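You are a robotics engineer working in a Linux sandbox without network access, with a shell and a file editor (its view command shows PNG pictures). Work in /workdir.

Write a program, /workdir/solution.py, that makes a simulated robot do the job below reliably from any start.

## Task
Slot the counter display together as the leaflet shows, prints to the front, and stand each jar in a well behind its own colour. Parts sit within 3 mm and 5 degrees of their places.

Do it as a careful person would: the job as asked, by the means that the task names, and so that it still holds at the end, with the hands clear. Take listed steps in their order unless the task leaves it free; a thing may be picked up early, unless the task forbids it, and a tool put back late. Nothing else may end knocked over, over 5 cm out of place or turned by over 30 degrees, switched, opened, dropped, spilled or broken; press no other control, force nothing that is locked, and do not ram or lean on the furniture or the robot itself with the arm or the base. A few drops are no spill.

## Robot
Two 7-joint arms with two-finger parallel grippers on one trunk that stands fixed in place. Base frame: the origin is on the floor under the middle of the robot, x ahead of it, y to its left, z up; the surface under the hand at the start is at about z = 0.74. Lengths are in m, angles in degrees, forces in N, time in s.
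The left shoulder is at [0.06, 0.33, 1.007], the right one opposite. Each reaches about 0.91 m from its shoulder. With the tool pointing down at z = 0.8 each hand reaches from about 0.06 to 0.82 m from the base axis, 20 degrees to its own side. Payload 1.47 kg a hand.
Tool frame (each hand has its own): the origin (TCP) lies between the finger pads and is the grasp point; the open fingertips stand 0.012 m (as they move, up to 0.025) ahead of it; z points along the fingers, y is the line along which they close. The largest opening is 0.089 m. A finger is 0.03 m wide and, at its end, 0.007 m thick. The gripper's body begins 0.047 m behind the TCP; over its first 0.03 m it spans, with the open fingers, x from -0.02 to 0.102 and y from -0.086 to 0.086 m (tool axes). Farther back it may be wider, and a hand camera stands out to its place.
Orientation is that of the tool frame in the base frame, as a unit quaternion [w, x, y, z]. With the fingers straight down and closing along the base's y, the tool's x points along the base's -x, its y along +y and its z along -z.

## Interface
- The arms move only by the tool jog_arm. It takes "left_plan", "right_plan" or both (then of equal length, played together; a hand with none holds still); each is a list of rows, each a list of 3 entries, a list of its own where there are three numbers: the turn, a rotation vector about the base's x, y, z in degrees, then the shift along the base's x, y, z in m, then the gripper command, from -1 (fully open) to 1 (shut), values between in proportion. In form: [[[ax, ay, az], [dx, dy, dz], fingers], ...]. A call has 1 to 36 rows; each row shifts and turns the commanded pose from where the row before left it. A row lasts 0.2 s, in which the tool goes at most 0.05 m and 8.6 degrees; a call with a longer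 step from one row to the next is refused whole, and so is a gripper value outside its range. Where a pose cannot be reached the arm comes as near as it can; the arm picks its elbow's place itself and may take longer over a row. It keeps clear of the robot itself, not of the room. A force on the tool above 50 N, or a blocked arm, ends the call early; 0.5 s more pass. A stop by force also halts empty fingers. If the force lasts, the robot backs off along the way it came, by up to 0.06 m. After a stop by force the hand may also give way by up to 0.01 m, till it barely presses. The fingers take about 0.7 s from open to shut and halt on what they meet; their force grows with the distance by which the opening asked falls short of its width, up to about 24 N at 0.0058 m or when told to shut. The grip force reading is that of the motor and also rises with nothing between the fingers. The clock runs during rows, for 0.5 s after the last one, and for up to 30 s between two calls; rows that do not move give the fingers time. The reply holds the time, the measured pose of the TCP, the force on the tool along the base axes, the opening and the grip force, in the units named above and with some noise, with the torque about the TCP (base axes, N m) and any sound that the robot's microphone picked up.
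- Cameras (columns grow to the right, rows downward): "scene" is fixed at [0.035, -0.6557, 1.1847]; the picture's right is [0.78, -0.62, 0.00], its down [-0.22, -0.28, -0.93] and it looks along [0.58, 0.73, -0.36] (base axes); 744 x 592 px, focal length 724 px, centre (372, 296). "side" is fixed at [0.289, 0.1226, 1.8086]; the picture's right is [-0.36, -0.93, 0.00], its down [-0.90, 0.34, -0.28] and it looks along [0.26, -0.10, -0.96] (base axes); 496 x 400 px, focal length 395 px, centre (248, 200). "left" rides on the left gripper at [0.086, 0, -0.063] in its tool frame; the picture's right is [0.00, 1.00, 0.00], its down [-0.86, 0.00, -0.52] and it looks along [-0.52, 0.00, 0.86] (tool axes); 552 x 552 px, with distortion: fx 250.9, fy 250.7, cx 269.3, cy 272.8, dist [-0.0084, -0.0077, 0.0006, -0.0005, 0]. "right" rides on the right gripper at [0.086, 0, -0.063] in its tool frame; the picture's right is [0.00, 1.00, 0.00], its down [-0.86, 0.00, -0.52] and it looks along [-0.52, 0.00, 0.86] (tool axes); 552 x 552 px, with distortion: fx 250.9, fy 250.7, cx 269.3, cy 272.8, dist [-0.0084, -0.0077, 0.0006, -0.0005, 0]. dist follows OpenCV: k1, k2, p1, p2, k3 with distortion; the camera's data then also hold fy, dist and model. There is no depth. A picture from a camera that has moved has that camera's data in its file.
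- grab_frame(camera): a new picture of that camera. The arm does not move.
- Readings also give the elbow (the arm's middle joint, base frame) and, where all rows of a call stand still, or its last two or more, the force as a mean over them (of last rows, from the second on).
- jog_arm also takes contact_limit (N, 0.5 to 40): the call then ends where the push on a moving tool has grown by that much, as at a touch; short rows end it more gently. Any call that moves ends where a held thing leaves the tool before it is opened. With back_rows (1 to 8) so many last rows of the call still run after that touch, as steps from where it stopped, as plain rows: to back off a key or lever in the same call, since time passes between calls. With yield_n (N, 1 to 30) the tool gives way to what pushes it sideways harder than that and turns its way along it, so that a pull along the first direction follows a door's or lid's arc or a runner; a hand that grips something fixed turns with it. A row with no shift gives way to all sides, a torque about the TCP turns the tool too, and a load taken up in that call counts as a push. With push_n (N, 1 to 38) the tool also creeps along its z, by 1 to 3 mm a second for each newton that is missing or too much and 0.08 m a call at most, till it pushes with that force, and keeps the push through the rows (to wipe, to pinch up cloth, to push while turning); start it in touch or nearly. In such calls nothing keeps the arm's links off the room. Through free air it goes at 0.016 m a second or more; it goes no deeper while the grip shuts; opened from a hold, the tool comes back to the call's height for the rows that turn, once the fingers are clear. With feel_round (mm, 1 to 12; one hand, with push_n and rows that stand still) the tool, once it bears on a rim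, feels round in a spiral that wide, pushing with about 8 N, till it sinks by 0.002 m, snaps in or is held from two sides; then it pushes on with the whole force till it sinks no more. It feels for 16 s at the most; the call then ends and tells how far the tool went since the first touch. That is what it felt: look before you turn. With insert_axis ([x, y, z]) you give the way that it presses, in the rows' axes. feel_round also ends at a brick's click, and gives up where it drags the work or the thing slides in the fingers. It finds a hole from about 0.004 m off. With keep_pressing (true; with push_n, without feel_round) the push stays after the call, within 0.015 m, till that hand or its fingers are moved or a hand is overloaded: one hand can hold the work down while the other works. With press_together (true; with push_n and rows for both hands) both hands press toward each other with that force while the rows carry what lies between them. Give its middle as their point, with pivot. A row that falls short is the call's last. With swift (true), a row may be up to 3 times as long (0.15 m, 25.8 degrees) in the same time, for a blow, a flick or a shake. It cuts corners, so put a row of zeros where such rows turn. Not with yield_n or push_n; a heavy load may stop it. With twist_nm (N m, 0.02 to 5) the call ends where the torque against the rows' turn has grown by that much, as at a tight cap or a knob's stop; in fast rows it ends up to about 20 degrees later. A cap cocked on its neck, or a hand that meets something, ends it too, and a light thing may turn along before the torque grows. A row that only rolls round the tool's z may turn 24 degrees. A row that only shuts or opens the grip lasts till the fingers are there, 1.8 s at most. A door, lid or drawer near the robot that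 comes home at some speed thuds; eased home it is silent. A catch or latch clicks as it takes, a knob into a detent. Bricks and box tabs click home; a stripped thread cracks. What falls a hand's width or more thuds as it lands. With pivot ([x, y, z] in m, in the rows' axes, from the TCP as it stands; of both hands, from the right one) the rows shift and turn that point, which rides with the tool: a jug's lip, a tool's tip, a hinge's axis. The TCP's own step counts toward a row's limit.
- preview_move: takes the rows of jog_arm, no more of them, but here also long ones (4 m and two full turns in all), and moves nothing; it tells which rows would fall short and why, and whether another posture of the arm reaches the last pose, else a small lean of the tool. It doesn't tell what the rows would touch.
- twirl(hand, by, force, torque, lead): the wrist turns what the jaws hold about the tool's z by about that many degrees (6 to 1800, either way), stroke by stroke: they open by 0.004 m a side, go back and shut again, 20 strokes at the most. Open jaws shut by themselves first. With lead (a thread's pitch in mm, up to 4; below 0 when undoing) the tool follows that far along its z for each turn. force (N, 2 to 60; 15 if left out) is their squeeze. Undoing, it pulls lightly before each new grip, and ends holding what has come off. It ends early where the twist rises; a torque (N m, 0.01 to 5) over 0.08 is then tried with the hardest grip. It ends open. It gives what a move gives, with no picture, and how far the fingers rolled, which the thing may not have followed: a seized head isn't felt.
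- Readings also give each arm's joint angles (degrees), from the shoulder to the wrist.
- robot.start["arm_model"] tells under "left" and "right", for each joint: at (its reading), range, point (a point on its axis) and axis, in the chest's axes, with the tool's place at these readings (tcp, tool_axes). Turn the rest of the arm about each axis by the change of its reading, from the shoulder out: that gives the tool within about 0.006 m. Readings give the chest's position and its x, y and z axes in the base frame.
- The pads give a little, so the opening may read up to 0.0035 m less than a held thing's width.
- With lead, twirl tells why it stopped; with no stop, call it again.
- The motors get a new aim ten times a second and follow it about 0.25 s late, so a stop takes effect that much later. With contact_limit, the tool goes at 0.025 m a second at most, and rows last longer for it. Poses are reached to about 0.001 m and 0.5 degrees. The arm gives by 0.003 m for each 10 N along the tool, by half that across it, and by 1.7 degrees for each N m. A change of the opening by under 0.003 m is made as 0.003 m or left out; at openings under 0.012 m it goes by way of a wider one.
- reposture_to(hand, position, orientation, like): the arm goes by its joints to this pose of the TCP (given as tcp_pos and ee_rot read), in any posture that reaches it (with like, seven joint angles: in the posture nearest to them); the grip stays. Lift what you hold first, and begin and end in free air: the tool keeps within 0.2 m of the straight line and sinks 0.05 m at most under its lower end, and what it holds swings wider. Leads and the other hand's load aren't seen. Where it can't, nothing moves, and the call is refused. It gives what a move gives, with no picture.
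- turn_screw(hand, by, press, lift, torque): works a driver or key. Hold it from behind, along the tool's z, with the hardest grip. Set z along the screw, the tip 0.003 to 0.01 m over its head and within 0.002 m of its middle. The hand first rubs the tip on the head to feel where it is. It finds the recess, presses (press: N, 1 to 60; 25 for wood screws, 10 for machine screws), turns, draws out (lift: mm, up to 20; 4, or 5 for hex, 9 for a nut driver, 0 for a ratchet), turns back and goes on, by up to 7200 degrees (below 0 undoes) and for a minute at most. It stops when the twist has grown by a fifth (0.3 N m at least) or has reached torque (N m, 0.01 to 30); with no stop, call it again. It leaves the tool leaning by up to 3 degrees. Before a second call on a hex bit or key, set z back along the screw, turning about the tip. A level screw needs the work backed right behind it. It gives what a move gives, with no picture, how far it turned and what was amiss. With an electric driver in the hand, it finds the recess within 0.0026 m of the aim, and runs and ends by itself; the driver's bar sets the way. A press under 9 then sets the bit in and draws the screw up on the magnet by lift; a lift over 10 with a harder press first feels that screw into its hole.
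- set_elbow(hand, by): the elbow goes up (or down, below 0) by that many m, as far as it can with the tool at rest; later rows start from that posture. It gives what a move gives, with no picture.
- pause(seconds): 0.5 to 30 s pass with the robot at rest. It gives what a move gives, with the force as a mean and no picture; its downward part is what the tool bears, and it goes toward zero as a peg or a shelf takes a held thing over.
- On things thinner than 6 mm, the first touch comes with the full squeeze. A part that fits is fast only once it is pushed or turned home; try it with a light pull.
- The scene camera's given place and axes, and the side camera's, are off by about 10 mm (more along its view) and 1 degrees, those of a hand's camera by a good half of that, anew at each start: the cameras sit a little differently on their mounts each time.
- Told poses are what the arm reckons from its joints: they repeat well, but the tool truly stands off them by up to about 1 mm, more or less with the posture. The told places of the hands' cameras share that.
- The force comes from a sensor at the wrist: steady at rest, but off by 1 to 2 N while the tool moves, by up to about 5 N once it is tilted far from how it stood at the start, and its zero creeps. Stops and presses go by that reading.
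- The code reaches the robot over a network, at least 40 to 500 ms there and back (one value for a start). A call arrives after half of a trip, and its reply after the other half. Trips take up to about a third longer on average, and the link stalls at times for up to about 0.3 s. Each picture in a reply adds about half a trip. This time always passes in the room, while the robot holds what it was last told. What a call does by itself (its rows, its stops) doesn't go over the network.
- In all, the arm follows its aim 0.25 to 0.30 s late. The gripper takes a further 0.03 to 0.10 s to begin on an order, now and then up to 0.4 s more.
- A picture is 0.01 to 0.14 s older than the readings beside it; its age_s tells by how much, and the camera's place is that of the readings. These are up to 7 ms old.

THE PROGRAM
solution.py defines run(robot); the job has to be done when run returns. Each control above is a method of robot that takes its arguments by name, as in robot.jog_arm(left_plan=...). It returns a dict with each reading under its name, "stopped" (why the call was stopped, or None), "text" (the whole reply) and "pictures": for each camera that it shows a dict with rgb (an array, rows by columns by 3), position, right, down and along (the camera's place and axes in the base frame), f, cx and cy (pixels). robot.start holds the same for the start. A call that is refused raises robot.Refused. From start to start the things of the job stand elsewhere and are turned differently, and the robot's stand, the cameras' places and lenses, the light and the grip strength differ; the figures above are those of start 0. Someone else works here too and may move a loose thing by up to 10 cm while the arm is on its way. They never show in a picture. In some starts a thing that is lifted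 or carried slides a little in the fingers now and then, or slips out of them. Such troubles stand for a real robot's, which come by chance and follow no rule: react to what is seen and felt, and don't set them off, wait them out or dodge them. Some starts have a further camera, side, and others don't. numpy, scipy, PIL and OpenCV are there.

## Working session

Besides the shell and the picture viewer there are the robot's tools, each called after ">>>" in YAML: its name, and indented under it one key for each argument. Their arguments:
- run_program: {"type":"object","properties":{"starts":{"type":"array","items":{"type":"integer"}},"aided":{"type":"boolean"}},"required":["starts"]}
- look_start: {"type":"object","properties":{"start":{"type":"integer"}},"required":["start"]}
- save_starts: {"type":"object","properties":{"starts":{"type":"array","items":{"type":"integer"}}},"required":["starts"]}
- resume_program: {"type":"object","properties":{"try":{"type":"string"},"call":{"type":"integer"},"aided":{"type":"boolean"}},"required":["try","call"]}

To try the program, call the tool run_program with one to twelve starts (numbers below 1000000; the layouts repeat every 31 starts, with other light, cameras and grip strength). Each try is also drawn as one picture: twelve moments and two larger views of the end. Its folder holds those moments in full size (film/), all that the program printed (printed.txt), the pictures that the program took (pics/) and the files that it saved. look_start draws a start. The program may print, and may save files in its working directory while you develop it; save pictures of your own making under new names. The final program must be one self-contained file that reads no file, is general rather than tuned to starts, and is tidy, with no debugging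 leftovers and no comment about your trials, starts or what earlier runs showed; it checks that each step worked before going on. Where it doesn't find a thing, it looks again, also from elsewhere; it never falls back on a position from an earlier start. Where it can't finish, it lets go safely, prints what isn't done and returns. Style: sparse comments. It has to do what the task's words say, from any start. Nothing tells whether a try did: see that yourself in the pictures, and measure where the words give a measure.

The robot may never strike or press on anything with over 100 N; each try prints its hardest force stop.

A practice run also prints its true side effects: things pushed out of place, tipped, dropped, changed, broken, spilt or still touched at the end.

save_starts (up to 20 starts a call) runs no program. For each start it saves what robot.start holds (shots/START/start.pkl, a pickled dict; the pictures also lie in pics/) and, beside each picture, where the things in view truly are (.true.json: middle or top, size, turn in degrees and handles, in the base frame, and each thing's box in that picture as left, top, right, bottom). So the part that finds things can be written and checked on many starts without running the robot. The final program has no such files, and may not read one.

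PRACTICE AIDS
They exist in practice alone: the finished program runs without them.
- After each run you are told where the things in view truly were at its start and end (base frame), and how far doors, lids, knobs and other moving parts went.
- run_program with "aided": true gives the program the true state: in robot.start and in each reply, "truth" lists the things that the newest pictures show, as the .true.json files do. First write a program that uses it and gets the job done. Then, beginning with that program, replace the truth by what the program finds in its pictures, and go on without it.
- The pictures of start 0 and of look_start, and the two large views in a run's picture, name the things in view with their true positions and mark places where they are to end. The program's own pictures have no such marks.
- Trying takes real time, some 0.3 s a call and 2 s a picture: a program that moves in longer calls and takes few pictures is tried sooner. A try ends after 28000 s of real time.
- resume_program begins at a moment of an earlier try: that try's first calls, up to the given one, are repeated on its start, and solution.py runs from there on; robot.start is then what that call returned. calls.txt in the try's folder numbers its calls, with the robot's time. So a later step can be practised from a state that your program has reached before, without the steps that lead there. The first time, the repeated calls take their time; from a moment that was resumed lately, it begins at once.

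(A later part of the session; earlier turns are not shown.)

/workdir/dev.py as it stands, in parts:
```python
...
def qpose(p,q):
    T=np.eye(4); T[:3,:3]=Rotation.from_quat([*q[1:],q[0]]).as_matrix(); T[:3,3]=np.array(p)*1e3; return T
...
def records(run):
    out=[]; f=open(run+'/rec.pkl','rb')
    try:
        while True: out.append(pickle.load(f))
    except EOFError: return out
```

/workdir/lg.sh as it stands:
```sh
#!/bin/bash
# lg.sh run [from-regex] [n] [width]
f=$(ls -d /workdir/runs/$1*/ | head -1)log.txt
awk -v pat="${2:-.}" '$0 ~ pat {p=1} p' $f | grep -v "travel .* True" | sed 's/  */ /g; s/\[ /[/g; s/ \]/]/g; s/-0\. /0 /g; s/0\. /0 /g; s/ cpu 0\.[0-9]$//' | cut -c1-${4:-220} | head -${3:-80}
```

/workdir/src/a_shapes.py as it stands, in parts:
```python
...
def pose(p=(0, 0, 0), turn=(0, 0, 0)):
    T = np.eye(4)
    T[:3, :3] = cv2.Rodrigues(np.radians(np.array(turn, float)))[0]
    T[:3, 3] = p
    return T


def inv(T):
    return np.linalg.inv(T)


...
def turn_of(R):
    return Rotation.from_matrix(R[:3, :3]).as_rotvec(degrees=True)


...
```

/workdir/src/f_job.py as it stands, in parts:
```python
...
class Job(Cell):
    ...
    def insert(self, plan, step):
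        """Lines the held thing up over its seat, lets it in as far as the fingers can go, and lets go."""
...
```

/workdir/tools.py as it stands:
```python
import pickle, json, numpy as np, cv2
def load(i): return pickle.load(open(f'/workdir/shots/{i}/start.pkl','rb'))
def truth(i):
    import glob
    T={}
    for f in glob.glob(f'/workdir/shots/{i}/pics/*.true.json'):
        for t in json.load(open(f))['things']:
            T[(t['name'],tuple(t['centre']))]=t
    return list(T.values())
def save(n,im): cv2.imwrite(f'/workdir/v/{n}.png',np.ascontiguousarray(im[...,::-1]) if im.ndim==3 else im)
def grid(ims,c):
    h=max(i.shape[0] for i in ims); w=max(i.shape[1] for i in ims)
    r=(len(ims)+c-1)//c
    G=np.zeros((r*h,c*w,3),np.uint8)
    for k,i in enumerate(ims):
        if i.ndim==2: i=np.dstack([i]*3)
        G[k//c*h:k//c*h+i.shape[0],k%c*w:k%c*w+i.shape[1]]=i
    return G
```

```bash
cd /workdir; ./lg.sh 011 'STEP 3' 200 190 | grep -v "gauge\|rep " | sed 's/base [^;]*; //; s/ sw .*J7 [-0-9]*//' | head -75
```

```text
[168 339s] STEP 3 upper deck real 234
[168 339s] plan left c3.8 tip [0 0 1.3] z [0 0 -1.] take w76 [0 0 0.] put h0.0 [0 0 0.] thing [466.6 350.2 750.1 0 -0.2 0.]
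[170 347s] jog r n20 [369.1 -410.2 1089.7] F [0.2 0.1 0.2] w13.2 
[172 352s] jog l n19 [464.6 348.7 810.1] F [0 -0.4 0.1] w12.9 
[173 354s] jog l n2 [464.9 348.4 809.8] F [0 -0.5 0.2] w75.9 
[174 354s] fit [174] deck 0.96/272 [0.4 0.4 -0.2 0.1 0 0.] err
[175 358s] jog l n11 c6 [465.6 348.6 776.6] F [-0.3 -0.3 0.] w75.9 
[176 358s] fit [176] deck 0.98/255 [0.2 -0.2 -0.1 0 0.1 0.] err
[177 360s] jog l n2 [465.7 348.6 777.] F [-1.2 -1.3 3.2] w54.1 
[178 363s] jog l n6 [465.4 348.7 795.9] F [-0.1 -0.9 -0.8] w54.1 
[180 368s] jog l n15 [654. 63.6 916.4] F [-0.3 -0.3 -0.6] w54.1 
[183 380s] jog r n23 [497.4 65.7 876.4] F [-1.8 -0.1 -2.] w13.2 
[183 380s] post eye [-203.5 0.9 128.1]
[185 380s] fit [184, 185] side 0.73/182 ; side 0.77/181 ; deck 0.98/466 ; deck 0.88/573 [-0.3 0 0.7 0 0 0.] err [0.4 -0.1 0.2 0 0 -0.] [0.2 0.7 0.1 -0.1 0 -0.1]
[186 384s] jog l n7 [654.7 61.6 893.4] F [-0.3 -0.2 -0.8] w54.1 
[187 386s] jog l n2 c5 [653.7 61.6 889.9] F [-0.3 -0.2 -0.7] w54.1 
[189 386s] fit [188, 189] side 0.75/153 ; side 0.79/157 ; deck 0.98/478 ; deck 0.88/571 [-0.4 -0.3 -0.1 -0.1 0.1 0.] err [0.1 -0.4 0.3 0 0 -0.] [0.3 0.6 0.2 0 0 -0.1]
[189 386s] misfit 3.0 -0.1 [-1.9 -2. -0.3 0 -0.2 0.1] at [653.2 63.3 862.4 0 -0.1 0.1]
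[190 390s] jog l n1 c5 [654.5 62.2 890.6] F [0.2 -0.6 -0.6] w54.1 
[192 390s] fit [191, 192] side 0.76/153 ; side 0.78/158 ; deck 0.98/481 ; deck 0.88/565 [-0.1 0.2 0 0.1 -0.1 -0.2] err [0.3 -0.6 0.3 0 0 -0.1] [0.3 0.6 0.2 -0.1 0 -0.1]
[192 390s] misfit 2.0 0.6 [-1.3 -1.2 0.5 0 -0.2 0.1] at [653.8 64.1 863.1 0 -0.1 0.1]
[193 393s] jog l n1 c5 [654.3 60.8 890.] F [0 0.1 -1.] w54.1 
[195 393s] fit [194, 195] side 0.74/153 ; side 0.78/160 ; deck 0.98/481 ; deck 0.89/567 [0.4 0.6 0.4 0 0.1 0.2] err [0.9 -0.2 -0.1 0 0 -0.] [0.2 0.7 0.1 -0.1 0 -0.1]
[195 393s] misfit 2.3 0.5 [-1. -1.8 0.4 0 -0.2 0.1] at [654. 63.4 863. 0 -0.1 0.1]
[196 396s] jog l n1 c5 [654.1 60.4 890.1] F [-0.1 -0.5 -0.9] w54.1 
[198 396s] fit [197, 198] side 0.78/151 ; side 0.80/157 ; deck 0.98/482 ; deck 0.88/566 [-0.5 -0.5 -0.7 0 -0.1 -0.] err [0.4 -0.7 0.6 0 0 -0.] [0.3 0.7 0.1 -0.1 0 -0.1]
[198 396s] misfit 3.5 -0.1 [-1.8 -2.7 -0.2 0 -0.3 0.1] at [653.3 62.5 862.4 0 -0.2 0.1]
[199 401s] jog l n17 c5 [654.7 61.1 885.1] F [-0.1 -0.3 0.2] w54.1 stopped in row 10 (left hand): the force on the tool changed by as much as was asked; the commanded pose now l
[201 401s] fit [200, 201] side 0.78/147 ; side 0.78/161 ; deck 0.98/478 ; deck 0.92/556 [0.1 -0.1 0.4 0 0 -0.] err [0.3 -0.6 0.2 0 0 -0.] [0.2 0.7 0.2 -0.1 0 -0.1]
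[201 401s] misfit 2.4 13.3 [-1.1 -1.9 13.2 0 -0.2 0.1] at [654. 63.1 857.7 0 -0.1 0.1]
[202 404s] jog l n2 [654.3 61. 890.1] F [-0.2 -0.4 -0.7] w54.1 
[203 405s] jog l n1 c5 [655.9 62.8 889.9] F [-0.6 -0.5 -0.9] w54.1 
[205 405s] fit [204, 205] side 0.75/157 ; side 0.79/158 ; deck 0.98/483 ; deck 0.89/563 [0 -0.2 0.1 0 -0.1 -0.] err [0.2 -0.6 0.1 0 0 -0.1] [0.3 0.6 0.1 -0.1 0 -0.1]
[205 405s] misfit 1.3 0.9 [-0.1 -0.6 0.1 0.3 0.2 -0.4] at [655. 64.8 862.7 0.3 0.3 -0.4]
[206 412s] jog l n17 c5 [656. 62.8 872.3] F [-1.1 -0.3 1.8] w54.1 
[208 412s] fit [207, 208] side 0.74/148 ; side 0.86/154 ; deck 0.98/501 ; deck 0.95/557 [-0.1 0.4 0 0.1 0 -0.] err [0.5 -0.7 0.2 -0.1 0 -0.] [0.2 0.7 0.1 -0.1 0.1 -0.1]
[208 412s] misfit 0.8 0.6 [-0.1 0.1 0.5 0.1 0 -0.3] at [655.1 65. 845. 0.1 0.1 -0.4]
[209 416s] jog l n2 [655.6 63.2 870.4] F [0.1 -0.1 0.1] w59.7 
[210 418s] jog l n6 c8 [655.6 63.2 898.5] F [-0.4 -0.5 0.2] w59.7 
[212 418s] fit [211, 212] side 0.70/190 ; side 0.79/165 ; deck 0.98/605 ; deck 0.93/603 [0 0.5 0 0 -0.2 -0.] err [0.4 -0.7 0.5 -0.1 0 -0.] [0.4 0.7 0 -0.1 0.1 -0.1]
[212 418s] misfit 0.8 0.7 [0 0.1 0.4 0.1 -0.2 -0.3] at [655.1 65.6 845. 0.1 -0.1 -0.4]
[212 418s] STEP 4 back board real 313
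[212 418s] plan left c1.8 tip [0 0 123.5] z [0 -0.5 -0.9] take w36 [0 0 0.] put h0.0 [0 0 0.] thing [701.8 350.4 749.3 0 -0.1 0.]
[214 426s] jog r n22 [369.3 -409.7 1089.4] F [0.6 0.3 0.5] w13.2 
[216 433s] jog l n28 [701.5 363. 953.5] F [-0.3 0 -1.6] w59.7 
[217 435s] jog l n2 [701.4 363.3 953.9] F [-0.7 -0.1 -1.8] w35.6 
[218 435s] fit [218] back 0.97/126 [1.2 -0.3 -0.2 -0.1 -0.4 0.] err
[219 440s] jog l n17 c6 [701.8 363.2 893.2] F [-0.7 -0.4 -1.5] w35.6 
[220 440s] fit [220] back 0.83/84 [0.8 1.8 0.8 -0.1 -0.5 -0.] err
[221 443s] jog l n2 [701.8 363.2 893.5] F [-1. 0.1 -1.5] w5.3 
[222 445s] jog l n6 [701.8 363.5 913.] F [-0.5 0 -2.8] w5.0 
[224 451s] jog l n20 [687.9 78.5 1036.5] F [-0.7 -0.1 -2.7] w5.0 
[226 457s] jog r n22 [529.6 67. 905.1] F [-1.6 -0.3 -2.] w13.2 
[226 457s] post eye [-204. 2. 232.]
[228 457s] fit [227, 228] side 0.85/131 ; side 0.70/181 ; deck 0.99/524 ; deck 0.90/608 ; back 0.76/276 [-0.1 -3.1 -0.6 -0.8 -0.1 -0.] err [-0.1 0.5 0.5 0 0 -0.] [0.3 1.2 0.6
[229 461s] jog l n6 [688.4 79.4 1012.7] F [-0.8 0.1 -2.5] w5.0 
[230 466s] jog l n19 c5 [688.3 78.8 957.4] F [-0.7 0.2 -2.6] w5.0 
[232 466s] fit [231, 232] side 0.93/96 ; side 0.77/148 ; deck 0.98/527 [0.2 -0.5 -0.2 0 0 -0.]; deck 0.90/605 ; back 0.80/162 [0.4 1.5 1.4 0.8 -0.2 -0.] err [-0.4 0.6 0.4 0.1
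[232 466s] misfit 1.6 -2.0 [1.1 0.9 -2.2 -0.1 -0.6 -0.1] at [689.3 66.4 812.3 -0.1 -0.5 -0.1]
[233 469s] jog l n1 c5 [688.1 78.8 958.4] F [-1.1 0 -3.] w5.0 
[235 469s] fit [234, 235] side 0.89/96 ; side 0.77/150 ; deck 0.97/525 ; deck 0.90/605 ; back 0.83/162 [0.3 -2.4 1.5 -1. 0 0.] err [-0.2 0.4 0.2 0.1 0 -0.] [0.2 0.7 0.5 -0.1 
[235 469s] misfit 1.6 0.3 [1.2 0.8 0.2 0 -0.6 -0.1] at [689.4 66.3 814.7 0 -0.5 -0.1]
[236 472s] jog l n1 c5 [688.3 78.7 957.1] F [-0.7 0.1 -2.7] w5.0 
[238 472s] fit [237, 238] side 0.92/96 ; side 0.72/150 ; deck 0.98/526 ; deck 0.90/605 ; back 0.80/162 [0 0.1 -1.4 0 -0.1 -0.] err [-0.3 0.6 0.4 0.1 0 0.] [0.1 0.6 0.5 -0.1 0
[238 472s] misfit 1.8 -2.3 [1.4 0.9 -2.4 0 -0.7 -0.1] at [689.6 66.4 812. 0 -0.6 -0.1]
[239 475s] jog l n1 c5 [688.2 78.6 959.] F [-0.7 -0.2 -2.8] w5.0 
[241 475s] fit [240, 241] side 0.89/97 ; side 0.77/150 ; deck 0.98/526 ; deck 0.90/606 ; back 0.81/163 [0.1 -0.1 -0.3 0 0 0.] err [-0.3 0.5 0.7 0.1 0 0.] [0.1 0.6 0.5 -0.1 0 
[241 475s] misfit 1.7 -0.7 [1.4 0.6 -0.8 0 -0.7 -0.1] at [689.6 66.1 813.7 0 -0.6 -0.1]
[242 485s] jog l n36 c5 [688.7 78.5 917.2] F [-0.7 -0.2 -2.8] w5.0 
[243 488s] jog l n4 c5 [688.6 78.7 913.5] F [-0.6 -0.3 0.3] w5.0 
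[245 488s] fit [244, 245] side 0.96/85 ; side 0.80/141 ; deck 0.97/519 ; deck 0.99/530 ; back 0.67/273 [0 0 0.8 0 -0.2 -0.1] err [-0.1 0.8 0.4 0 0 0.] [0.3 0.5 0.5 -0.1 0 -0.
[245 488s] misfit 1.5 -0.5 [1.2 0.5 -0.5 0 -0.5 -0.1] at [689.1 66.2 768.9 0 -0.4 -0.1]
[246 491s] jog l n2 [688.2 78.9 911.6] F [-0.6 0.3 -1.8] w12.9 
[247 494s] jog l n11 c8 [688. 79.2 965.8] F [-0.5 0.1 -1.8] w12.9 
[249 494s] fit [248, 249] side 0.91/117 ; side 0.74/149 ; deck 0.98/520 ; deck 0.90/603 ; back 0.79/352 [0.5 -0.1 0.1 0 -0.2 0.1] err [-0.4 0.6 0.6 0 0 -0.] [0.3 0.6 0.5 -0.1
```

```bash
cd /workdir; ./lg.sh 011 'STEP 5' 14 420 | sed 's/base [^;]*; //' | grep -v "fit \|gauge"; cat > /tmp/x.py <<'E'
import sys; sys.path.insert(0,'/workdir')
from dev import *
P={}
i=0
for n,k,r in records('/workdir/runs/010_start0')+records('/workdir/runs/011_start0'):
    i+=1
    if n in('jog_arm','reposture_to'):
        h=k.get('hand') or ('left' if 'left_plan' in k else 'right')
        T=qpose(r[h+'_tcp_pos'],r[h+'_ee_rot'])
        if n=='reposture_to': P[h]=qpose(k['position'],k['orientation'])
        elif h in P:
            for a,d,g in k[h+'_plan']:
                p=P[h][:3,3]+np.array(d)*1e3; P[h]=pose(turn=a)@P[h]; P[h][:3,3]=p
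        if h in P and h=='left' and 88<i<215: print(i,n[:3],(T-P[h])[:3,3].round(1),turn_of(T@inv(P[h])).round(1),end=' | ')
        if r['stopped']: P[h]=T
E
python3 /tmp/x.py
```

```text
[249 494s] STEP 5 riser real 380
[249 494s] plan left c6.6 tip [0 0 79.] z [0 0 -1.] take w22 [0 0 0.] put h17.3 [0 0 0.] thing [645.8 350.4 749.7 0.1 -0.1 0.]
[251 503s] jog r n22 [369.3 -408.4 1089.6] F [0.4 0.4 0.2] w13.2 sw -3 J7 135 
[253 510s] jog l n28 [644.6 350.5 881.8] F [-0.3 -0.4 0.] w12.9 sw 20 J7 102 
[254 512s] jog l n2 [644.5 350.2 881.5] F [-0.3 -0.1 -0.2] w22.1 sw 20 J7 102 
[256 517s] jog l n11 c6 [645.5 351.9 851.] F [-0.3 -0.2 0.2] w22.1 sw 20 J7 103 
[258 520s] jog l n2 [645.8 351. 851.4] F [-0.5 -0.2 0.1] w5.0 sw 20 J7 103 
[259 522s] jog l n6 [645.1 351. 871.] F [-0.3 -0.2 -0.8] w5.0 sw 19 J7 102 
[261 526s] jog l n15 [621.2 65.4 993.2] F [-0.1 -0.5 -0.8] w5.0 sw 26 J7 128 
[261 526s] Traceback (most recent call last):
 File "solution.py", line 1516, in run
 _run(_Spy(robot))
90 jog [ 0.4  0.3 -0.5] [0.  0.  0.1] | 91 jog [-0.2  1.1 -0.6] [0.  0.  0.1] | 93 jog [-0.1  0.3 -0.2] [ 0.   0.1 -0.2] | 95 jog [ 0.   0.4 -0.1] [-0.1  0.1 -0.1] | 96 jog [-0.9 -0.  -1. ] [-0.   0.1 -0.1] | 98 jog [ 0.3 -0.9 -0.4] [-0.  -0.  -0.1] | 103 jog [ 0.2 -1.6 -0.3] [-0.  0.  0.] | 104 jog [ 0.2  0.1 -0.6] [-0.  0.  0.] | 107 jog [ 0.2 -0.4  0.3] [-0.  0. -0.] | 110 jog [-0.2 -0.3 -0.9] [-0.  -0.1 -0. ] | 111 jog [-0.1 -0.5 -0.5] [-0.  -0.1 -0. ] | 115 jog [-0.7  0.4  0.2] [-0.2 -0.1  0.2] | 127 jog [ 0.5 -0.9 -0.7] [ 0.1 -0.2 -0. ] | 142 jog [-0.5  0.2 -0.1] [-0.2 -0.2 -0. ] | 153 rep [-0.1  0.1 -0.2] [-0.  -0.1 -0.3] | 155 jog [-1.6 -0.8 -1.2] [-0.1  0.2 -0.1] | 172 jog [-1.9 -1.4  0.5] [-0.2  0.2 -0.2] | 173 jog [-1.6 -1.7  0.2] [ 0.1  0.1 -0. ] | 175 jog [-1.3 -1.9  0.7] [ 0.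   0.2 -0.1] | 177 jog [-1.2 -1.9  1.1] [-0.  -0.1 -0.1] | 178 jog [-1.5 -1.8 -0. ] [-0.  -0.1  0.1] | 180 jog [-1.3 -1.6 -0.3] [-0.  -0.3  0. ] | 186 jog [-0.7 -1.6 -0.6] [ 0.1 -0.2  0.1] | 187 jog [-1.7 -1.6 -0.1] [ 0.1 -0.3  0.1] | 190 jog [-1.2 -1.3  0.5] [-0.1 -0.1  0.3] | 193 jog [-1.6 -2.6 -0.1] [ 0.1 -0.3 -0.1] | 196 jog [-1.3 -2.2  0.5] [ 0.  -0.2  0.1] | 199 jog [-1.3 -2.  13.3] [ 0.  -0.3  0.1] | 202 jog [-0.4 -0.1  0. ] [-0.1  0.1  0.2] | 203 jog [ 0.  -0.2 -0. ] [ 0.4  0.3 -0.4] | 206 jog [ 0.1 -0.8  1. ] [ 0.   0.  -0.3] | 209 jog [-0.3 -0.4 -0.9] [ 0.   0.  -0.3] | 210 jog [-0.3 -0.4 -0.3] [ 0.   0.  -0.3] | 
```

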